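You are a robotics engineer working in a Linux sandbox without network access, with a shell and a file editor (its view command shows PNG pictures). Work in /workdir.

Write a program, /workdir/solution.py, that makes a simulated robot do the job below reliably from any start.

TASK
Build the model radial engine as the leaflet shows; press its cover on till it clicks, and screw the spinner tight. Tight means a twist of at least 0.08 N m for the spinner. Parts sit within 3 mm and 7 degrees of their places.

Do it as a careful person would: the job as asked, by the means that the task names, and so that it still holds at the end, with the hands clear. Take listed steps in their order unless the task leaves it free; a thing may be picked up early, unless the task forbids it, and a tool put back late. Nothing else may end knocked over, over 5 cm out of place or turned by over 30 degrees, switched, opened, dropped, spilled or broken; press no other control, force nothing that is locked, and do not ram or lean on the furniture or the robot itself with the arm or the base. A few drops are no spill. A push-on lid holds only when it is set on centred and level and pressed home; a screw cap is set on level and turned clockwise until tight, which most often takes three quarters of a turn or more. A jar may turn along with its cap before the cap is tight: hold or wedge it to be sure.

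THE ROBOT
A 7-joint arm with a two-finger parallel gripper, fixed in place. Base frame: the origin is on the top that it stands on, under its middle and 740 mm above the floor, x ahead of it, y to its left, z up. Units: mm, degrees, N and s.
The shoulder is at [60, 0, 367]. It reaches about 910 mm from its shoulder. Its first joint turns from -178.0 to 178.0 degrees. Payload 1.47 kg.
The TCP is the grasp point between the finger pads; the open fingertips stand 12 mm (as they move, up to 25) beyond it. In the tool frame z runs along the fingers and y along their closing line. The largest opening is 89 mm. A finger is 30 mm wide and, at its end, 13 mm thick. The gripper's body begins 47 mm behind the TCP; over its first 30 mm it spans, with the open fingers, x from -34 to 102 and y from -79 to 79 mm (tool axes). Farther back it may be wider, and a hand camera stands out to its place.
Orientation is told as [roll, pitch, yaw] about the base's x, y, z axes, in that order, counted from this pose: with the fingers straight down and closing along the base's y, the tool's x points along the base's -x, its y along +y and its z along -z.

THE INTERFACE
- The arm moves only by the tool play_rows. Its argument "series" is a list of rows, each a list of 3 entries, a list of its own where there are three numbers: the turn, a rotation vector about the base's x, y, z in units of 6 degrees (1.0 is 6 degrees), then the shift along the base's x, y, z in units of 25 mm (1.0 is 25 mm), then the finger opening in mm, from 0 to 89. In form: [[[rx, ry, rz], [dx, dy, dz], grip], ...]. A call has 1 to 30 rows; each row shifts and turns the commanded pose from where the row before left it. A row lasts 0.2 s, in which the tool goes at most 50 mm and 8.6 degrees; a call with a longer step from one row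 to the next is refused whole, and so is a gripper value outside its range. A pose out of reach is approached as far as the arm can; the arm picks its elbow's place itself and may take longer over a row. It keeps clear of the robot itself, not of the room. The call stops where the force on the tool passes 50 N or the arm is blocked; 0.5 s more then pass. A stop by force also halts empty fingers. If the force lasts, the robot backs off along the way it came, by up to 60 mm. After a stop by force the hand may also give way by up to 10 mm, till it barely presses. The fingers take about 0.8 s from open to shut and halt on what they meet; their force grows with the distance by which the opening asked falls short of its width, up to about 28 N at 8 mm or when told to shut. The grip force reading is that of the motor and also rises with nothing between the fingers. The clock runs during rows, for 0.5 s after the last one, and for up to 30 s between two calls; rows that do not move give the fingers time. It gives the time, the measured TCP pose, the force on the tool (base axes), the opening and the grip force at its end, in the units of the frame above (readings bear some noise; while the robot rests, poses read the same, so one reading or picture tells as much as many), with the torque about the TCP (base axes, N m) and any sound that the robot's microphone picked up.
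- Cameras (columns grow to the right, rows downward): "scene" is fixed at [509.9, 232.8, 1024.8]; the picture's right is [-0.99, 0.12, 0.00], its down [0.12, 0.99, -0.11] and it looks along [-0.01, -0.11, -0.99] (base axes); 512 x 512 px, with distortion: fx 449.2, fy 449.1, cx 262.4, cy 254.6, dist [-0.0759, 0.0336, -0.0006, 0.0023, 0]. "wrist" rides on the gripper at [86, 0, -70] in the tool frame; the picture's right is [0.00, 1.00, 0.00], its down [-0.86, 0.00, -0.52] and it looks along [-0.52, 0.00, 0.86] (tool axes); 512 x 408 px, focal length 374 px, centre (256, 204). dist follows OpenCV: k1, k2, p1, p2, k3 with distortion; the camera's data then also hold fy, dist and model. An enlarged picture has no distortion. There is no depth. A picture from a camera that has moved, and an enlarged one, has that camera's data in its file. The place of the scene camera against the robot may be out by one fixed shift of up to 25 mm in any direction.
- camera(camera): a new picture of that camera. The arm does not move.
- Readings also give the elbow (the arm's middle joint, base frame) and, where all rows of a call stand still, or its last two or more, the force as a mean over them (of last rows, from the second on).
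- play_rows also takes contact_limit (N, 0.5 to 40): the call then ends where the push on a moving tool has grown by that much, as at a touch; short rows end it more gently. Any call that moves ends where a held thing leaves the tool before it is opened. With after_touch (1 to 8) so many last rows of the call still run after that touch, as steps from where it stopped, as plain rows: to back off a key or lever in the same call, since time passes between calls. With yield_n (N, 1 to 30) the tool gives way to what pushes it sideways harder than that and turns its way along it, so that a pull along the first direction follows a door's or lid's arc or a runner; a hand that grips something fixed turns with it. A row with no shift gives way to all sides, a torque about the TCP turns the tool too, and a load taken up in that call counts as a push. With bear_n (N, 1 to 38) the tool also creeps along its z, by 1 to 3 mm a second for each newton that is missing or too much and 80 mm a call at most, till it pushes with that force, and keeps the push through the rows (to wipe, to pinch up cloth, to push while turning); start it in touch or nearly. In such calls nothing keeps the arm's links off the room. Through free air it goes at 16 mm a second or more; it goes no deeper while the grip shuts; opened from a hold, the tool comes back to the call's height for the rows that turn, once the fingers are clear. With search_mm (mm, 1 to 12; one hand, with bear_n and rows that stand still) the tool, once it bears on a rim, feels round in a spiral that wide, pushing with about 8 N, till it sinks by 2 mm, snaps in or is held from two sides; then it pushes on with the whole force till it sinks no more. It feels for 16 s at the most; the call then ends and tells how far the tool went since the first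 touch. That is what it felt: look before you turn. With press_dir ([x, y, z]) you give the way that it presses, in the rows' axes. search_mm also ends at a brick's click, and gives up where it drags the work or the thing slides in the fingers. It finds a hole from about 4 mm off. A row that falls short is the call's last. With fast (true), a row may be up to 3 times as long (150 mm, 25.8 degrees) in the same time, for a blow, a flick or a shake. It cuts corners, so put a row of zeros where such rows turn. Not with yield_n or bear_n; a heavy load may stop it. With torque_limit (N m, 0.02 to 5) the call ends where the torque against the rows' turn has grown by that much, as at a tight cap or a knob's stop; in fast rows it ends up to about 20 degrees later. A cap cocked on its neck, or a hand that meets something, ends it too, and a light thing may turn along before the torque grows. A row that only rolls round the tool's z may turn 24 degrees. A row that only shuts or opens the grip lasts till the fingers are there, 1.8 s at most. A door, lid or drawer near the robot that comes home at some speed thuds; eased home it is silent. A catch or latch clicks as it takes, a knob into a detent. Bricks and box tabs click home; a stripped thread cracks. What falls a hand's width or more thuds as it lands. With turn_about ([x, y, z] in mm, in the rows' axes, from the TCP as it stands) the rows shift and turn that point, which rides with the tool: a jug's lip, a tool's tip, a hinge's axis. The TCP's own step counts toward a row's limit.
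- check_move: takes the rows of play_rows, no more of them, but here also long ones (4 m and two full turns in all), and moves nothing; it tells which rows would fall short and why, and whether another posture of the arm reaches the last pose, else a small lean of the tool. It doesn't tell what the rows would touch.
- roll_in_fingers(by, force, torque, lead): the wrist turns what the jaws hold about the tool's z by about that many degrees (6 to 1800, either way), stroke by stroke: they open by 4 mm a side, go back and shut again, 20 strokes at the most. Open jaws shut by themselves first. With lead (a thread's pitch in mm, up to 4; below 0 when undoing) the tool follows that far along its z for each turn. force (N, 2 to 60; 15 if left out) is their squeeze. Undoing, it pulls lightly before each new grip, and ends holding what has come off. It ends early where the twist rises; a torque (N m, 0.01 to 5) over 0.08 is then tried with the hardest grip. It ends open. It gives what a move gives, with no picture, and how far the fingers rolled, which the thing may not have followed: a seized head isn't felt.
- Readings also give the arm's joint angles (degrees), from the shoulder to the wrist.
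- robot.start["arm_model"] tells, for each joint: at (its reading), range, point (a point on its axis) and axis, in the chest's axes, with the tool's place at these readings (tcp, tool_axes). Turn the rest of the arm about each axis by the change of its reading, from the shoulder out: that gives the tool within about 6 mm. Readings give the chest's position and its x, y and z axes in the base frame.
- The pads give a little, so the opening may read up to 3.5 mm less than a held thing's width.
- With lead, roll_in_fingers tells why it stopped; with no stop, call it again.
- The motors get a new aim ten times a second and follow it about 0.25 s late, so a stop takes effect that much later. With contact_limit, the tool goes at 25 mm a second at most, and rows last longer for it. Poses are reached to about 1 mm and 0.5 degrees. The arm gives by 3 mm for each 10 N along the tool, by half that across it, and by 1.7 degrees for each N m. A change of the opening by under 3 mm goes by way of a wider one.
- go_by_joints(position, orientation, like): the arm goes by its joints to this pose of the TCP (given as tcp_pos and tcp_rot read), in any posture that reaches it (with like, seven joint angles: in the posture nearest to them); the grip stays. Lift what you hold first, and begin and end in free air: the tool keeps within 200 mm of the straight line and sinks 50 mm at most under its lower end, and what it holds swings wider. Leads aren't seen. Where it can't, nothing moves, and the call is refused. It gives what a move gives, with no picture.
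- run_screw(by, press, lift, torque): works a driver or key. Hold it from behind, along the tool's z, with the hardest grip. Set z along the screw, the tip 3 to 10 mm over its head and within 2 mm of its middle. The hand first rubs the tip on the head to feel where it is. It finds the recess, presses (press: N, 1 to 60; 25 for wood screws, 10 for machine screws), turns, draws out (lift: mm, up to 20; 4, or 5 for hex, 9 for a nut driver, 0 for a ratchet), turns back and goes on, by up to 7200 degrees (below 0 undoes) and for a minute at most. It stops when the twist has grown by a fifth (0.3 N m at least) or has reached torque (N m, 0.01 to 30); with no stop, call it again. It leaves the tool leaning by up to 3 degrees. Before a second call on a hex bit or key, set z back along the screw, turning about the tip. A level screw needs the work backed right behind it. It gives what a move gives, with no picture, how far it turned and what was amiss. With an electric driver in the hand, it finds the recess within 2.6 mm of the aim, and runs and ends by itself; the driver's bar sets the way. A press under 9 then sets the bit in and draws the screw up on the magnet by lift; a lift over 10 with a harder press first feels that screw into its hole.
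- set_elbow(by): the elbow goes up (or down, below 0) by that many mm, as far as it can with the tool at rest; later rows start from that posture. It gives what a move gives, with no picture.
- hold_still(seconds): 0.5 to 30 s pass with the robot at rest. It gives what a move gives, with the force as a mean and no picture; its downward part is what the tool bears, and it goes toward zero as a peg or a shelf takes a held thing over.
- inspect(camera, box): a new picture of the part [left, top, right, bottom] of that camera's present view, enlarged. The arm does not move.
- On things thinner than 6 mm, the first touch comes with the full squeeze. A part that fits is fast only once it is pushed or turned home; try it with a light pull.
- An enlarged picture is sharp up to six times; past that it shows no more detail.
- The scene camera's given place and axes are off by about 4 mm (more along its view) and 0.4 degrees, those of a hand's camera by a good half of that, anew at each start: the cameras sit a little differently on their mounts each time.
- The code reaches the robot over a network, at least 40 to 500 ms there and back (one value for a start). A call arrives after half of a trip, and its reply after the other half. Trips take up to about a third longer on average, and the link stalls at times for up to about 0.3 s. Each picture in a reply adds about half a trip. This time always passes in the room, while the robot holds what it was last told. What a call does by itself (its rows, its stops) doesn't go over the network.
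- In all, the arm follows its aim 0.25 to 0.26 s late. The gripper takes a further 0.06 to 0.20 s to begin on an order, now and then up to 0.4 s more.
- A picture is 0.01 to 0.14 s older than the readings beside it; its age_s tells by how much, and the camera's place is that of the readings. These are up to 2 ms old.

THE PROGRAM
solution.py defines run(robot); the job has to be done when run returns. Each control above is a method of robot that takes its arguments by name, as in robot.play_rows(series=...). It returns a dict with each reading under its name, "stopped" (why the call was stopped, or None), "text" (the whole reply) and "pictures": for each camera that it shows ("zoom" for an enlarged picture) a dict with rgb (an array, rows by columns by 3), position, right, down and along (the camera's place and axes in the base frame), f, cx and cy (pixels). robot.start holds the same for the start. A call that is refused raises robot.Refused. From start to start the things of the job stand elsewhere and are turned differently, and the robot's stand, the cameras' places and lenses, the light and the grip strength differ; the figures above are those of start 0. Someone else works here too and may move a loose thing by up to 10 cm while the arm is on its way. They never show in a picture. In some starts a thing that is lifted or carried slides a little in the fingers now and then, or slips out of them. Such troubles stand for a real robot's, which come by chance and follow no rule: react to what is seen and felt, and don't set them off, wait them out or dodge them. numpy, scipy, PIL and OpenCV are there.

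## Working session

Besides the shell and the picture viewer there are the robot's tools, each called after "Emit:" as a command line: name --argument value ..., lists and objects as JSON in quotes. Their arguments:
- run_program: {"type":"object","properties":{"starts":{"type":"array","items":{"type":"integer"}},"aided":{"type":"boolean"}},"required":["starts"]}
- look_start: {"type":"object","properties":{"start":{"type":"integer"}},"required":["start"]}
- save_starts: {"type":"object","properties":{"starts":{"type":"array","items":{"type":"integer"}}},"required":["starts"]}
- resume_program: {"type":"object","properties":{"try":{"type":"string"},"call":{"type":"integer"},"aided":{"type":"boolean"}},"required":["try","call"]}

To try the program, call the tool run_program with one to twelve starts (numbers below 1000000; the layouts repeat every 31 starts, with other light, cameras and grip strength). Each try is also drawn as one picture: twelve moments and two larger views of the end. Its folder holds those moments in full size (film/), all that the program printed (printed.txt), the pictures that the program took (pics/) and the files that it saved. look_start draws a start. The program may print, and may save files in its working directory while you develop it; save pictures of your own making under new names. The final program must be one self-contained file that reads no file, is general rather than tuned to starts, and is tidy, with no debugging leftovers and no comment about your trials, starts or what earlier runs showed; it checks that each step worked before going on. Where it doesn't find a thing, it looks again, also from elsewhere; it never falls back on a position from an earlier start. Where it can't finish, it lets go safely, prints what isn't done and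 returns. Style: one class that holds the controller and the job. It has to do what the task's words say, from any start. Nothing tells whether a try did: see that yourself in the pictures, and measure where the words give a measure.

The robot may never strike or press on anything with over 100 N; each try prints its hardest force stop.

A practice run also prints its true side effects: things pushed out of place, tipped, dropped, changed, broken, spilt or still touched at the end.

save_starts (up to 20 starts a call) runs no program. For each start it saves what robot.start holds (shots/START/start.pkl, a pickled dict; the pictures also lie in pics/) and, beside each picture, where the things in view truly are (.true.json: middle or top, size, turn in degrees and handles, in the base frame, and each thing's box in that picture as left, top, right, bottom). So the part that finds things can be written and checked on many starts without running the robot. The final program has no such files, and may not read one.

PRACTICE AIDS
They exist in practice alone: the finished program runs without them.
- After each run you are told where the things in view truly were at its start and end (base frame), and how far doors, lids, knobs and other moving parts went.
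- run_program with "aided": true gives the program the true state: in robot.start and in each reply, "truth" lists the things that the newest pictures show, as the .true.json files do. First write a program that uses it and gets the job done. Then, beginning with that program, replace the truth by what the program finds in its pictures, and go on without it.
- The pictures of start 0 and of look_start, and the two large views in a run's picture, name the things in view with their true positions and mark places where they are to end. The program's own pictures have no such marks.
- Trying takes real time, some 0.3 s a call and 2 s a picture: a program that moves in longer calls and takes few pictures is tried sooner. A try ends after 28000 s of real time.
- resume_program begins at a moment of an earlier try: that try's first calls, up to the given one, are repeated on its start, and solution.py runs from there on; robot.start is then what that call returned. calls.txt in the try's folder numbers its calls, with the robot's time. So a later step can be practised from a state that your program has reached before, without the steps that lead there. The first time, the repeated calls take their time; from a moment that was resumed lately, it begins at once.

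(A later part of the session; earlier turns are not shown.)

```bash
cd /workdir && sed -n 1,290p src/m_job.py
```

```text
# ---------------------------------------------------------------- the job


class EngineBuilder:
    def __init__(self, robot):
        self.robot = robot
        self.kit = build_kit()
        self.case = shape(crankcase_solids(), 2.5)
        self.sounds = []
        self.note(robot.start)
        self.aim, self.opening = self.hand, FULL_OPENING
        self.lens = robot.start["pictures"]["wrist"]
        self.mount = inverse(self.hand) @ camera_pose(self.lens)
        self.camera_error = np.zeros(6)
        self.mat = self.engine = self.leaflet = self.held = self.refuge = None
        self.loose, self.built, self.doubted, self.tried, self.surveys = [], [], [], [], 0

    # ---- moving

    def note(self, reply):
        self.reply, self.hand = reply, pose_of(reply["tcp_pos"], reply["tcp_rot"])
        self.sounds += [line for line in reply["text"].splitlines() if line.startswith("heard")]
        return reply

    def rows_through(self, poses):
        return [[(rotvec_between(a, b) / 6).tolist(), ((b - a)[:3, 3] / 25).tolist(), float(self.opening)]
                for a, b in zip([self.aim] + poses, poses)]

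    def play(self, poses, **options):
        """Run the hand through the poses; gives the reason if it was stopped on the way."""
        for first in range(0, len(poses), 30):
            batch = poses[first:first + 30]
            reply = self.note(self.robot.play_rows(series=self.rows_through(batch), **options))
            reason = reply["stopped"] or ("out of reach" in reply["text"] and "out of reach")
            self.aim = self.hand if reason else batch[-1]
            if reason:
                return reason
        return None

    def glide(self, poses, **options):
        """A move through free air, ending at rest, where the arm's standing error is taken into account."""
        reason = self.play(poses + poses[-1:], **options)
        if reason:
            raise RuntimeError(f"the arm was stopped ({reason})")
        self.aim = nudged(self.aim, 0.75 * np.r_[(self.hand - self.aim)[:3, 3], rotvec_between(self.aim, self.hand)])

    def steer(self, goal):
        """A short move that is corrected until the hand really stands at the goal."""
        for _ in range(3):
            self.glide(line(self.aim, goal, 5))
            if distance(self.hand[:3, 3], goal[:3, 3]) < 0.8:
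                break

    def carried_points(self):
        points = hand_points(round(self.opening), round(min(self.opening + 10, FULL_OPENING)))
        return points if self.held is None else np.vstack([points, apply(self.held.pose, self.held.part.rough.points)])

    def route(self, goal):
        """Up, round the base at a height that clears everything, and down to the goal."""
        start, end = polar(self.aim), polar(goal)
        end[1] = start[1] + wrap(end[1] - start[1])
        way = np.linspace(start, end, 25)
        if distance(self.aim[:2, 3], goal[:2, 3]) > 8 or np.linalg.norm(rotvec_between(self.aim, goal)) > 8:
            room = hand_clearance(widened(self.heights(), 8), np.array([from_polar(q) for q in way]), self.carried_points())
            way[:, 2] = np.maximum(way[:, 2], (way[:, 2] + 25 - room).max())
        stations = np.vstack([start, way, end])
        corners = [from_polar(q) for q in stations]
        marks = np.cumsum([0] + [max(distance(a[:3, 3], b[:3, 3]) / 36, np.linalg.norm(rotvec_between(a, b)) / 7.5) + 1e-6
                                 for a, b in zip(corners, corners[1:])])
        stops = np.r_[np.linspace(0, marks[-1], int(marks[-1]) + 2)[1:], max(marks[-1] - 0.2, 0.8 * marks[-1])]
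        return [from_polar([np.interp(stop, marks, column) for column in stations.T]) for stop in np.sort(stops)]

    def in_reach(self, poses):
        chosen = [poses[k] for k in np.unique(np.linspace(0, len(poses) - 1, 30).round().astype(int))]
        return "fall short" not in self.robot.check_move(series=self.rows_through(chosen))["text"]

    def travel(self, goal, then=()):
        """Go to a goal from which the arm can also go on to the poses in then; false if it is out of reach."""
        twist = max(abs(self.reply["joint angles"][2]), abs(self.reply["joint angles"][4]))
        route = self.route(goal)
        if (twist > 65 and self.held is None) or not self.in_reach(route + list(then)):
            if twist < 12:
                return False
            self.set_posture(goal)
            route = self.route(goal)
            if not self.in_reach(route + list(then)):
                return False
        self.glide(route)
        return True

    def set_posture(self, goal):
        """Go by the joints to a place high over the goal, so that the elbow ends up on top and the wrist untwisted."""
        def high_over(pose):
            radius, bearing, *_, spin = polar(pose)
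            return np.array([np.clip(radius, 360, 520), bearing, 340, 0, 0, spin])

        self.play(line(self.aim, shift(Z * np.clip(260 - self.aim[2, 3], 0, 70)) @ self.aim, 30))
        self.glide(line(self.aim, from_polar(high_over(self.aim)), 30))
        place = high_over(goal)
        pose = from_polar(place)
        orientation = Rotation.from_matrix((pose @ FINGERS_DOWN)[:3, :3]).as_euler("xyz", degrees=True)
        self.note(self.robot.go_by_joints(position=pose[:3, 3].tolist(), orientation=orientation.tolist(),
                                          like=[place[1], -10, 0, 125, 0, 55, 180 - place[5]]))
        self.aim = pose

    def fixtures(self):
        placed = [(self.engine, self.case), (self.mat, FRAME)] + [(self.engine @ item.pose, item.part.model) for item in self.built]
        return placed + [(self.leaflet, LEAFLET)]

    def heights(self, without=None):
        loose = [(item.pose, item.part.model) for item in self.loose if item is not without]
        return height_map([(self.mat, MAT), (self.mat, RAILS)] + self.fixtures() + loose)

    def room(self, item=None):
        """Height maps with and without a loose part, widened by some margins."""
        return Record(all=margin_maps(self.heights()), rest=margin_maps(self.heights(item)), seating={})

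    # ---- looking

    def photo(self, box, others=()):
        """An enlarged picture from the hand's camera; the fingers and the (pose, shape) pairs in others may hide things."""
        picture = self.robot.inspect(camera="wrist", box=[int(v) for v in box])["pictures"]["zoom"]
        hiding = [finger_faces(self.hand, self.reply["width"])] + [apply(pose, model.triangles) for pose, model in others]
        return make_view(picture, self.camera_error, np.vstack(hiding))

    def close_up(self, centre, radius, others=()):
        """An enlarged picture of the ball round centre."""
        local = apply(inverse(self.hand @ self.mount), centre)
        size = np.array(self.lens["rgb"].shape[1::-1])
        middle = local[:2] / local[2] * self.lens["f"] + (self.lens["cx"], self.lens["cy"])
        span = size * np.clip(2 * radius * self.lens["f"] / local[2] / size[1], 1 / 6, 1)
        corner = np.clip(middle - span / 2, 0, size - span)
        return self.photo(np.r_[corner, corner + span], others)

    def sighting(self, target, way, slant, reach, above=10.0):
        """The hand's pose with the camera at reach from target, on its side toward the heading way,
        slant degrees off the vertical; the target shows that many degrees above the picture's middle."""
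        ray = self.mount[:3, :3] @ apply(turn(X * above), Z)
        pitch = np.degrees(np.arctan2(-ray[0], ray[2])) - slant
        hand = turn(Z * (way + 180)) @ turn(Y * pitch) @ FINGERS_DOWN
        return shift(target - apply(hand, self.mount[:3, 3] + ray * reach)) @ hand

    def find_engine(self):
        """Find the mat, then the crankcase on it, and with that the hand camera's place on its mount."""
        size = self.robot.start["pictures"]["scene"]["rgb"].shape[1::-1]
        scene = self.robot.inspect(camera="scene", box=[0, 0, *size])["pictures"]["zoom"]
        frame, score = find_mat([make_view(scene)])
        centre = apply(frame, Z * CASE_TOP)
        bearing = heading(centre - SHOULDER)
        self.mat, self.engine, self.leaflet = frame, frame, frame @ shift(200, 0, -MAT_TOP)
        overhead = self.sighting(centre, bearing, 5, 330)
        self.set_posture(overhead)
        self.glide(line(self.aim, overhead, 30))
        view = self.close_up(centre, 125)
        guesses = [frame @ turn(Z * (quarter + off)) for quarter in range(0, 360, 90) for off in range(-6, 7, 3)]
        fits = [fit(self.case, pose, [view], prior=(pose, UPRIGHT)) for pose in search(self.case, guesses, [view], centre, 50, 1.5)]
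        self.engine, match = max(fits, key=lambda entry: entry[1])
        self.mat, self.leaflet = self.engine, self.engine @ shift(200, 0, -MAT_TOP)
        centre, pictures = apply(self.engine, Z * CASE_TOP), [view.picture]
        for way, slant, reach in ((-100, 30, 200), (-30, 40, 170), (30, 10, 190), (100, 30, 220)):
            self.travel(self.sighting(centre, bearing + way, slant, reach))
            pictures.append(self.close_up(centre, 68).picture)
        self.engine, self.camera_error, match = calibrate(self.case, *rough_mounting(self.case, self.engine, centre, pictures), pictures)
        self.mat = self.engine

    def survey(self):
        """Look over the mat and the table round it, strip by strip, for the leaflet and the parts still to be built in."""
        along = self.mat[:3, 1] * np.sign(self.mat[:3, 1] @ (self.mat[:3, 3] - SHOULDER))
        across, further = ((25, 0), (25, 0), (-40, 45), (90, -30))[self.surveys % 4]
        views, self.opening, self.surveys = [], FULL_OPENING, self.surveys + 1
        for strip, slant in ((-1, 20), (0, 3), (1, -5)):
            self.travel(self.sighting(apply(self.mat, X * across) + along * (255 * strip + further), heading(along), slant, 440))
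            views += [self.photo((left, 0, left + 351, 280)) for left in (0, 161)]
        plan = make_plan(views, self.mat)
        if (leaflet := find_leaflet(plan, self.mat)) is not None:
            self.leaflet = leaflet
        built = [item.part.name for item in self.built]
        wanted = [(part, ORDER.count(name) - built.count(name)) for name, part in self.kit.items()]
        found = find_parts(views, plan, self.mat, self.fixtures() + [(np.eye(4), STAND)], [w for w in wanted if w[1]], self.doubted)
        for item in self.loose:
            if (sum(other.part is item.part for other in found) < ORDER.count(item.part.name) - built.count(item.part.name)
                    and all(distance(item.middle, other.middle) > 15 for other in found)):
                item.studied = False
                found.append(item)
        self.loose = found

    def forget(self, item):
        self.loose = [other for other in self.loose if other is not item]

    def viewpoints(self, target, reach):
        """Two hand poses from which the camera sees target from well apart."""
        heights, points, bearing = widened(self.heights(), 8), self.carried_points(), heading(target - SHOULDER)
        options = []
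        for way, slant, above in itertools.product(range(-150, 151, 30), (-40, -25, -10, 5, 20, 35, 48, 60), (10, -3)):
            hand = self.sighting(target, bearing + way, slant, reach, above)
            ray = unit(apply(hand, self.mount[:3, 3]) - target)
            cost = strain(hand) + (slant / 50) ** 2 + 0.2 * (above < 0)
            if (cost < np.inf and hand_clearance(heights, hand, points) > 25
                    and clearance(heights, target + ray * np.arange(35, reach, 4)[:, None], True) > 0):
                options.append((cost, hand, ray))
        pairs = [(a[0] + b[0] + np.linalg.norm(rotvec_between(a[1], b[1])) / 150 + max(30 - angle(a[2], b[2]), 0) / 4, a[1], b[1])
                 for a, b in itertools.combinations(sorted(options, key=lambda option: option[0])[:40], 2)]
        if not pairs:
            raise RuntimeError("no clear view")
        hands = min(pairs, key=lambda pair: pair[0])[1:]
        return sorted(hands, key=lambda hand: np.linalg.norm(rotvec_between(self.aim, hand)))

    def look_round(self, centre, radius, others=()):
        """Enlarged pictures of a place from two sides."""
        views, self.opening = [], FULL_OPENING
        for hand in self.viewpoints(centre, max(185, 3.2 * radius)):
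            if self.travel(hand):
                views.append(self.close_up(centre, radius + 14, others))
        if not views:
            raise RuntimeError("no view is in reach")
        return views

    def study(self, item):
        """Measure a loose part; false if it is not there."""
        part = item.part
        item.views = self.look_round(item.middle, part.radius)
        yaw = heading(item.pose[:3, 0]) if part.name in ("cylinder", "propeller") else None
        pose, match = locate(part, item.middle, item.views, self.mat, yaw, 15, 3)
        if match < part.match and yaw is not None:
            pose, match = locate(part, item.middle, item.views, self.mat, None, 20, 3)
        item.studied = match > part.match and mat_share(part.model, pose, item.views[0]) < 0.3
        if item.studied:
            item.pose, item.middle = pose, apply(pose, part.middle)
        return item.studied

    # ---- handling

    def set_fingers(self, opening, rows=1):
        self.opening = float(np.clip(opening, 0, FULL_OPENING))
        self.play([self.aim] * rows)

    def seats(self, part):
        """Poses (with a cost) in which a part may be let go in the engine."""
        cover = next((item.pose for item in self.built if item.part.name == "cover"), np.eye(4))
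        if part.name == "cylinder":
            places = [turn(Z * 360 * k / 7) @ shift(50.6, 0, SEAT_HEIGHT[part.name]) for k in range(7)]
        elif part.name == "small gear":
            places = [shift(apply(cover, level(120 * k) * PIN_CIRCLE) * (1, 1, 0) + Z * COVER_TOP) for k in range(3)]
        else:
            places = [shift(Z * SEAT_HEIGHT[part.name]) @ turn(Z * 90 * (part.period == 180))]
        taken = [item.pose[:3, 3] for item in self.built if item.part is part]
        places = [place for place in places if all(distance(place[:3, 3], other) > 8 for other in taken)]
        drops = (0, 3, 6, 9, 11) if part.name == "large gear" else (0,)
        poses, costs = zip(*[(self.engine @ place @ shift(Z * drop) @ spin, drop / 20)
                             for place in places for spin in part.turns for drop in drops])
        return Record(poses=np.array(poses), costs=np.array(costs))

    def go_in(self, item, pick):
        """From the place where it waits, take the hand in to the part; gives the pose that it aimed at."""
        part, self.refuge, item.studied = item.part, pick.hover, False
        view = self.close_up(item.middle, part.radius + 10)
        match = fit(part.model, item.pose, [view], (0.6, 0.3, 0.15), (item.pose, np.diag([1, 1, 30, 3, 3, 0.3])))[1]
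        if match < 0.13 and pick.width:
            raise RuntimeError(f"the {part.name} is not where it was")
        hand = fit(part.model, item.pose, item.views + [view], (0.4, 0.2, 0.15))[0] @ inverse(item.pose) @ pick.hand
        self.glide(line(self.aim, hand @ shift(-Z * 22), 5), contact_limit=6)
        stopped = self.play(line(self.aim, hand @ shift(-Z * 6), 4) + line(hand @ shift(-Z * 6), hand, 2) + [hand], contact_limit=6)
        if stopped and distance(self.hand[:3, 3], hand[:3, 3]) > 2.5:
            raise RuntimeError(f"the fingers met something at the {part.name}")
        if stopped:
            self.play([shift(Z * 0.7) @ self.hand])
        return hand

    def pick_up(self, item, pick):
        """Go in round the part, close and lift."""
        hand = self.go_in(item, pick)
        self.set_fingers(pick.width - 10, 2)
        if not -4.5 < self.reply["width"] - pick.width < 3:
            self.set_fingers(pick.opening, 2)
            raise RuntimeError(f"the fingers missed the {item.part.name}")
        slide = apply(inverse(self.hand), hand[:3, 3]) * (1, 0, 1)
        self.held = Record(part=item.part, pose=shift(slide) @ inverse(pick.grasp), width=pick.width)
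        self.forget(item)
        raised = shift(Z * pick.lift) @ hand
        self.glide(line(self.aim, raised, 4) + line(raised, pick.hover, 12))
        self.refuge = None

    def drag(self, item, plan):
        """Press the shut fingers lightly on a part and draw it along."""
        self.go_in(item, plan.pick)
        for _ in range(8):
            self.play([shift(-Z * 0.8) @ self.aim] * 2)
            if self.reply["ft_force"][2] > 2.5:
                break
        start = self.hand
```

```bash
cd /workdir && sed -n 290,530p src/m_job.py; cat main1.py main2.py dbg.py
```

```text
        start = self.hand
        self.play(line(self.aim, shift(plan.step) @ self.aim, 3), contact_limit=7)
        moved_by = shift((self.hand - start)[:3, 3] * (1, 1, 0))
        item.pose, item.middle, self.refuge = moved_by @ item.pose, apply(moved_by, item.middle), None
        self.glide(line(self.aim, moved_by @ plan.pick.hover, 8))

    def holding(self):
        return -4.5 < self.reply["width"] - self.held.width < 3

    def measure_held(self):
        """Find from a picture how the part sits in the fingers; true if it has slid."""
        held = self.held
        if not self.holding():
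            raise RuntimeError(f"the {held.part.name} is not in the fingers")
        expected = self.hand @ held.pose
        view = self.close_up(apply(expected, held.part.middle), held.part.radius + 6, self.fixtures())
        lever = apply(self.hand, Z * (fingertip(held.width) - 5)) - expected[:3, 3]
        to_pads = np.kron(np.eye(2), self.hand[:3, :3].T) @ np.block([[np.eye(3), np.radians(np.cross(np.eye(3), lever).T)],
                                                                      [np.zeros((3, 3)), np.eye(3)]])
        firm, slid = (fit(held.part.model, expected, [view], sigmas, (expected, to_pads.T @ np.diag(belief) @ to_pads))
                      for sigmas, belief in (((0.8, 0.4, 0.2, 0.15), (1, 3, 100, 30, 30, 1)),
                                             ((2.5, 1.5, 0.8, 0.4, 0.2, 0.15), (0.2, 3, 0.5, 3, 0.05, 1))))
        pose, held.match = slid if slid[1] > 1.12 * firm[1] else firm
        held.pose = inverse(self.hand) @ pose
        return distance(apply(pose, held.part.middle), apply(expected, held.part.middle)) > 2.5 or angle(pose[:3, 2], expected[:3, 2]) > 5

    def refit_engine(self, view):
        """The crankcase has some play in its frame: measure where it stands now."""
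        rigid = [(np.eye(4), self.case)] + [(item.pose, item.part.model) for item in self.built if item.part.name == "cover"]
        covering = [apply(self.engine @ item.pose, item.part.model.triangles) for item in self.built if item.part.name != "cover"]
        if self.held is not None:
            covering.append(apply(self.hand @ self.held.pose, self.held.part.model.triangles))
        view = Record(**{**vars(view), "hiding": np.vstack([view.hiding] + covering)})
        belief = (self.engine, UPRIGHT + np.diag([2, 2, 0, 0, 0, 2]))
        self.engine, match = fit(joined(rigid), self.engine, [view], (0.8, 0.4, 0.2, 0.15), belief)
        return match

    def shortfall(self, target):
        return (self.hand @ self.held.pose)[2, 3] - target[2, 3]

    def lower_onto(self, target, entry, slack=2.0):
        """Lower the held part, slowly where it enters (at that height) and arrives. Where it is held up, press lightly
        and move the way the lead-in pushes it. Gives how far it stopped short."""
        aside, stalls, held_up = np.zeros(3), 0, False

        def hand(short):
            return shift(aside + Z * short) @ target @ inverse(self.held.pose)

        for _ in range(20):
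            before = self.shortfall(target)
            if held_up:
                self.play([hand(before - 2.3)] * 3)
                force = np.array(self.reply.get("mean force", self.reply["ft_force"]))
                aside[:2] += 0.17 * force[:2] * (np.linalg.norm(force[:2]) > 0.8)
                held_up = force[2] > 2.5 or self.shortfall(target) < 3
                stalls = stalls + 1 if held_up and self.shortfall(target) > before - 0.8 else 0
            else:
                poses = [self.aim]
                for short, step in ((entry - target[2, 3] - 8, 1.5), (3, 3), (-0.8, 1.5)):
                    if -1 < short < (poses[-1] @ self.held.pose)[2, 3] - target[2, 3]:
                        poses += line(poses[-1], hand(short), step)
                self.play(poses[1:], contact_limit=6)
                held_up = True
            if self.shortfall(target) < (slack if stalls else 0.9) or stalls > 3 or not self.holding():
                break
        return self.shortfall(target)

    def let_go(self):
        """Open the fingers and take them straight up, clear of the part."""
        self.play([self.hand])
        self.set_fingers(self.held.width + RELEASE, 2)
        self.held = self.refuge = None
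        free, clear = (shift(Z * rise) @ self.aim for rise in (12, max(45, MAT_TOP + SHAFT_TOP + 32 - self.aim[2, 3])))
        self.glide(line(self.aim, free, 4) + line(free, clear, 15))

    def stage(self, plan):
        """Set the held part down on the mat, to take it anew."""
        part, berth = self.held.part, plan.berth
        if not self.travel(shift(Z * 20) @ berth @ inverse(self.held.pose)):
            raise RuntimeError("the place on the mat is out of reach")
        self.measure_held()
        self.lower_onto(berth, berth[2, 3] + 8, 10)
        self.let_go()
        self.loose.append(Record(part=part, pose=plan.settled, middle=apply(plan.settled, part.middle), studied=False))

    def build_in(self, berth):
        """Take the held part to its seat, push it home and let go."""
        part, seat = self.held.part, inverse(self.engine) @ berth
        entry = MAT_TOP + ENTRY_HEIGHT.get(part.name, SHAFT_TOP)

        def above(gap):
            return shift(Z * (entry + gap - berth[2, 3])) @ self.engine @ seat @ inverse(self.held.pose)

        self.sounds = []
        if not self.travel(above(9), [berth @ inverse(self.held.pose)] * 3):
            raise RuntimeError(f"the seat of the {part.name} is out of reach")
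        for attempt in range(6):
            self.refuge = above(9)
            slid, seated = self.measure_held(), berth @ inverse(self.held.pose)
            if slid and (strain(seated) == np.inf or hand_clearance(self.heights(), seated, self.carried_points()[:600]) < -1):
                raise RuntimeError(f"the {part.name} has slid in the fingers")
            self.refit_engine(self.close_up(apply(self.engine, Z * 60), 62))
            aside = shift(level(90 * attempt) * 0.8 * (attempt > 1))
            self.steer(aside @ above(4))
            if self.lower_onto(aside @ self.engine @ seat, entry) < (9 if part.name in ("cover", "spinner") else 3):
                break
            self.glide(line(self.aim, above(9), 4))
        else:
            raise RuntimeError(f"the {part.name} does not go in")
        if part.name == "cover":
            self.press_cover()
        if part.name == "spinner":
            self.screw_spinner()
        self.let_go()
        self.check_seat(part, seat)

    def press_cover(self):
        """Press the cover home, harder and harder until it has clicked."""
        for _ in range(14):
            self.play([shift(-Z * 1.2) @ self.aim])
            clicked = any("snap" in sound or "click" in sound for sound in self.sounds)
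            if self.reply["ft_force"][2] > (12 if clicked else 38):
                break
        if not clicked:
            raise RuntimeError("the cover has not clicked")

    def screw_spinner(self):
        """Take the spinner along its axis and turn it until it is tight."""
        top = self.hand @ self.held.pose
        coaxial = shift(*self.engine[:2, 3], top[2, 3] + 2.5 + fingertip(self.held.width)) @ turn(Z * (heading(self.hand[:3, 1]) - 90)) @ FINGERS_DOWN
        if distance(coaxial[:2, 3], self.hand[:2, 3]) > 1.2 or angle(self.hand[:3, 2], -Z) > 1.5:
            self.play([self.hand])
            self.set_fingers(self.held.width + 10, 2)
            self.glide(line(self.aim, shift(Z * 8) @ self.aim, 4) + line(shift(Z * 8) @ self.aim, shift(Z * 8) @ coaxial, 4))
            self.steer(coaxial)
        for _ in range(4):
            self.note(self.robot.roll_in_fingers(by=720, force=15, torque=0.12, lead=1.1))
            self.aim = self.hand
            if "rose to the torque" in self.reply["text"]:
                return
        raise RuntimeError("the spinner is not tight")

    def check_seat(self, part, seat):
        """Look at a part that was just let go in the engine."""
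        seat = shift(Z * (SEAT_HEIGHT[part.name] - seat[2, 3])) @ seat
        item = Record(part=part, pose=seat)
        self.built.append(item)
        middle = apply(self.engine @ seat, part.middle)
        centre = (middle + apply(self.engine, Z * 60)) / 2
        self.opening = FULL_OPENING
        self.travel(self.sighting(centre, heading(self.aim[:3, 0]), 30, max(185, 2.6 * part.radius), 2))
        self.refit_engine(self.close_up(apply(self.engine, Z * 50), 66))
        others = [(self.engine, self.case)] + [(self.engine @ other.pose, other.part.model) for other in self.built[:-1]]
        view = self.close_up(middle, part.radius + 12, others)
        guesses = [shift(Z * rise) @ self.engine @ seat for rise in (0, 3, 6, 9)]
        pose, match = max((fit(part.model, guess, [view], prior=(guess, np.diag([10, 10, 0.1, 0.3, 0.3, 0.05]))) for guess in guesses),
                          key=lambda entry: entry[1])
        if part.name == "cover":
            item.pose = turn(Z * heading((inverse(self.engine) @ pose)[:3, 0])) @ shift(seat[:3, 3])
        self.seen = inverse(self.engine @ seat) @ pose, match

    def options(self, part):
        """Loose parts with a way to plan for them: those of that kind, the handiest first, and then their neighbours."""
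        items = sorted((item for item in self.loose if item.part is part), key=lambda item: (item.pose[2, 2] < 0.9, abs(polar(item.pose)[0] - 480)))
        for planner in (plans_for, skewed_plans, drag_plans):
            yield from ((item, planner) for item in items)
        for item in items:
            near = sorted((other for other in self.loose if other is not item), key=lambda other: distance(other.middle, item.middle))
            yield from ((other, staging_plans) for other in near[:3] if distance(other.middle, item.middle) < 90 + other.part.radius)

    def reach_for(self, part):
        """Measure a loose part, plan for it and go to it."""
        for item, planner in self.options(part):
            if not item.studied and not self.study(item):
                self.doubted.append(item.middle)
                self.forget(item)
                raise RuntimeError(f"the {item.part.name} is not where it was")
            plans = planner(item.part, item.pose, self.seats(item.part), self.room(item), self.mat)
            fresh = (plan for plan in plans if all(np.abs(apply(plan.pick.hand, 50 * np.eye(3)) - apply(hand, 50 * np.eye(3))).max() > 7
                                                   for hand in self.tried))
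            for plan in itertools.islice(fresh, 6):
                self.tried.append(plan.pick.hand)
                self.opening = plan.pick.opening
                if self.travel(plan.pick.hover, [plan.pick.hand] * 3):
                    return item, plan
        raise RuntimeError(f"no {part.name} can be taken")

    def put_down(self):
        """Set the held part down on the mat, however it sits in the fingers."""
        part, room = self.held.part, self.room()
        pick = Record(grasp=inverse(self.held.pose), width=self.held.width, cost=0.0)
        plans = set_downs(part, pick, lyings_of(part, self.hand @ self.held.pose, room, self.mat), room)
        plan = min(plans, key=lambda plan: plan.cost, default=None)
        if plan is None:
            raise RuntimeError(f"there is no room to put the {part.name} down")
        self.stage(plan)

    def recover(self):
        """After a step that failed: back off, free the hand and look at everything anew."""
        if self.refuge is not None:
            self.play(line(self.aim, self.refuge, 6))
            self.refuge = None
        if self.held is not None and self.holding():
            self.put_down()
        else:
            self.held = None
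            self.survey()

    def fetch(self, name):
        """Build in one part of that name."""
        self.tried, failed = [], False
        for _ in range(16):
            try:
                if failed:
                    self.recover()
                failed = False
                item, plan = self.reach_for(self.kit[name])
                if plan.action == "drag":
                    self.drag(item, plan)
                    continue
                self.pick_up(item, plan.pick)
                if plan.action == "seat":
                    self.build_in(plan.berth)
                    return
                self.stage(plan)
            except (RuntimeError, self.robot.Refused) as trouble:
                print(f"{trouble}; trying again")
                failed = True
        raise RuntimeError(f"the {name} is not built in")

    def build(self):
        self.find_engine()
        self.survey()
        for name in ORDER:
            self.fetch(name)
def main(j):
    if not STATE: j.find_engine(); j.survey()
    for name in ORDER[len(j.built):18]: j.fetch(name)
def main(j):
    j.find_engine(); j.survey()
    hard=[i for i in j.loose if i.pose[0,3]<180 and -130<i.pose[1,3]<230]
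    for i in hard:
        try:
            j.tried=[]
            opts=j.options; j.options=lambda part:((i,p) for p in (plans_for,skewed_plans,drag_plans))
            for k in range(2):
                item,plan=j.reach_for(i.part)
                if plan.action=='drag': j.drag(item,plan); j.study(item); break
                j.pick_up(item,plan.pick)
                if plan.action=='seat': j.put_down()
                else: j.stage(plan)
                j.study(j.loose[-1]); break
        except RuntimeError: j.recover()
import time, pickle, base64, traceback, sys
np.set_printoptions(precision=2,suppress=True,linewidth=170)
LOG=open('log.txt','w'); D=Record(calls=0,n=0,job=None,depth=0,t=0.0,fits=[])
def log(*a): print(f'[{D.calls:4d} {D.t:6.1f}]','  '*D.depth,*a,file=LOG,flush=True)
def ps(p): return f"{p[:3,3]} yaw {heading(p[:3,0]):.1f} tilt {angle(p[:3,2],Z):.1f}"
class Proxy:
    def __init__(s,r): s.r=r; s.start=r.start; s.Refused=r.Refused
    def __getattr__(s,name):
        f=getattr(s.r,name)
        def call(**k):
            D.calls+=1; r=f(**k); D.t=r.get('t') or D.t
            extra={a:b for a,b in k.items() if a!='series'}
            txt=[l for l in r['text'].split('\n') if l and not l.startswith(('t:','tcp_','ft_force','wrist_torque','width','gripper_force','joint angles','elbow','chest','joints allow'))]
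            if name=='check_move' and 'short' in r['text']: log('check',r['text'][:200])
            if name not in('inspect','check_move') and (sys._getframe(2).f_code.co_name in('lower_onto','press_cover','screw_spinner','drag') or (extra and extra!={'contact_limit':6}) or r['stopped'] or 'heard' in r['text'] or D.verbose):
                log(name,len(k.get('series',[])),extra if name!='go_by_joints' else '','|',(r['stopped'] or '')[:40],'p',r['tcp_pos'],'F',r['ft_force'],'w',r['width'],' '.join(t for t in txt if not t.startswith('stopped in'))[:300])
            return r
        return call
D.verbose=False
def overlay(label,model,pose,view):
    im=view.rgb[:,:,::-1].copy()
    i=outline(model,apply(inverse(pose),view.eye)); P=apply(pose,model.points[i])
    if view.hiding is not None and len(P): P=P[~hidden(view.eye,P,view.hiding)]
    for u,v in project(view,P):
        if abs(u)<2000 and abs(v)<2000: cv2.circle(im,(int(u*16),int(v*16)),10,(0,255,255),-1,cv2.LINE_AA,4)
    cv2.putText(im,f'{D.calls} {label}',(4,16),0,0.55,(255,255,0),2)
    cv2.imwrite(f'ov{D.calls:04d}_{D.n%10}_{label.split()[0]}.jpg',im,[1,88]); D.n+=1
_fit,_locate=fit,locate
def fit(model,pose,views,*a,**k):
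    out=_fit(model,pose,views,*a,**k); who=sys._getframe(1)
    if who.f_code.co_name=='<genexpr>': D.fits.append((model,out,views[-1],pose))
    elif 'self' in who.f_locals and who.f_code.co_name not in ('find_engine',):
        log('fit',who.f_code.co_name,len(views),'d',(out[0]-pose)[:3,3],rotvec_between(pose,out[0]),f'm {out[1]:.2f}')
        overlay(f'{who.f_code.co_name} {out[1]:.2f}',model,out[0],views[-1])
    return out
def locate(part,place,views,*a,**k):
    out=_locate(part,place,views,*a,**k); who=sys._getframe(1)
    if 'self' in who.f_locals:
        log('locate',part.name,ps(out[0]),f'm {out[1]:.2f} off',apply(out[0],part.middle)-place,'sunk',round(sunk(part,out[0],D.job.mat),2),'green',round(mat_share(part.model,out[0],views[0]),2))
        pickle.dump(dict(name=part.name,place=place,args=a,views=[(v.picture,v.hiding) for v in views],err=D.job.camera_error,out=out),open(f'study{D.calls:04d}.pkl','wb'))
        for v in views: overlay(f'study {out[1]:.2f}',part.model,out[0],v)
    return out
def logged(f):
    def g(part,pose,*a,**k):
        t=time.time()
        for p in f(part,pose,*a,**k):
            if p.action=='drag': log('plan',part.name,'DRAG',p.step,polar(p.pick.hand).round())
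            else: log('plan',f.__name__[:4],part.name,p.action,f'cost {p.cost:.1f} ({p.pick.cost:.1f}) w{p.pick.width} o{p.pick.opening-p.pick.width:.0f}',polar(p.pick.hand).round(),polar(p.berth@p.pick.grasp).round(),'tcp',p.pick.grasp[:3,3].round(1),f't{time.time()-t:.1f}')
            yield p
        log('NOTE no more',f.__name__,part.name,ps(pose),f't{time.time()-t:.1f}')
    return g
plans_for,skewed_plans,drag_plans=map(logged,(plans_for,skewed_plans,drag_plans))
def pack(j):
    s={k:v for k,v in vars(j).items() if k not in ('robot','kit','case','reply','hand','loose','built','held','lens')}
    s['lens']={**j.lens,'rgb':j.lens['rgb'].shape}
    one=lambda i:{k:(v.name if k=='part' else v) for k,v in vars(i).items() if k not in('views','pick')}
    return dict(s=s,loose=[one(i) for i in j.loose],built=[one(i) for i in j.built],held=j.held and one(j.held),calls=D.calls)
def unpack(robot,st):
    j=EngineBuilder.__new__(EngineBuilder); j.robot=robot; j.kit=build_kit(); j.case=shape(crankcase_solids(),2.5)
    j.sounds=[]; j.doubted=[]; j.refuge=None; j.tried=[]; j.surveys=1; vars(j).update(st['s']); j.lens['rgb']=np.zeros(j.lens['rgb'],np.uint8); j.note(robot.start)
    one=lambda d:Record(**{**d,'part':j.kit[d['part']],'studied':False,'middle':apply(d['pose'],j.kit[d['part']].middle)})
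    j.loose=[one(d) for d in st['loose']]; j.built=[one(d) for d in st['built']]; j.held=st['held'] and one(st['held']); D.calls=st['calls']
    return j
def traced(name,save=False):
    f=getattr(EngineBuilder,name)
    def g(self,*a,**k):
        if save: pickle.dump(pack(self),open(f'state{D.calls:04d}.pkl','wb'))
        log('>',name,*[x if isinstance(x,(str,int,float)) else x.part.name if hasattr(x,'part') else '' for x in a]); D.depth+=1
        try: r=f(self,*a,**k)
        except Exception as e: log('!!',name,repr(e),'w',self.reply['width'],self.reply['tcp_pos']); raise
        finally: D.depth-=1
        if isinstance(r,(float,bool,np.floating,np.bool_,str)) and (name!='measure_held' or r): log('<' if name!='measure_held' else 'NOTE slid',name,r)
        if name=='check_seat' and D.fits:
            m,o,v,_=max(D.fits,key=lambda e:e[1][1]); overlay(f'seat {o[1]:.2f}',m,o[0],v); log('SEAT',ps(self.seen[0]),[round(e[1][1],2) for e in D.fits]); D.fits.clear()
        if name=='survey':
            log('; '.join(f'{i.part.name[:5]} {i.pose[0,3]:.0f},{i.pose[1,3]:.0f} t{angle(i.pose[:3,2],Z):.0f} m{i.match*100:.0f}' for i in self.loose))
        if name=='pick_up': log('picked w',self.reply['width'],np.round(self.reply['joint angles']).astype(int))
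        if name=='find_engine': log(ps(self.engine),self.camera_error)
        if name=='measure_held' and D.fits:
            for m,o,v,p in D.fits: log('hfit',(o[0]-p)[:3,3],rotvec_between(p,o[0]),f'{o[1]:.2f}')
            overlay(f'held {self.held.match:.2f}',m,self.hand@self.held.pose,v); D.fits.clear()
        if 0: log('held w',self.reply['width'],self.reply['gripper_force'],ps(self.hand@self.held.pose))
        return r
    setattr(EngineBuilder,name,g)
for n in TRACED:
    if hasattr(EngineBuilder,n): traced(n,n in SAVED)
def run(robot):
    t=time.time(); robot=Proxy(robot)
    D.t=robot.start['t']
    j=D.job=unpack(robot,pickle.loads(base64.b64decode(STATE))) if STATE else EngineBuilder(robot)
    try: main(j)
    except Exception: log(traceback.format_exc()); print(traceback.format_exc()[-150:])
    print('built',len(j.built),'robot t',D.t,'real',round(time.time()-t),'calls',D.calls)
```

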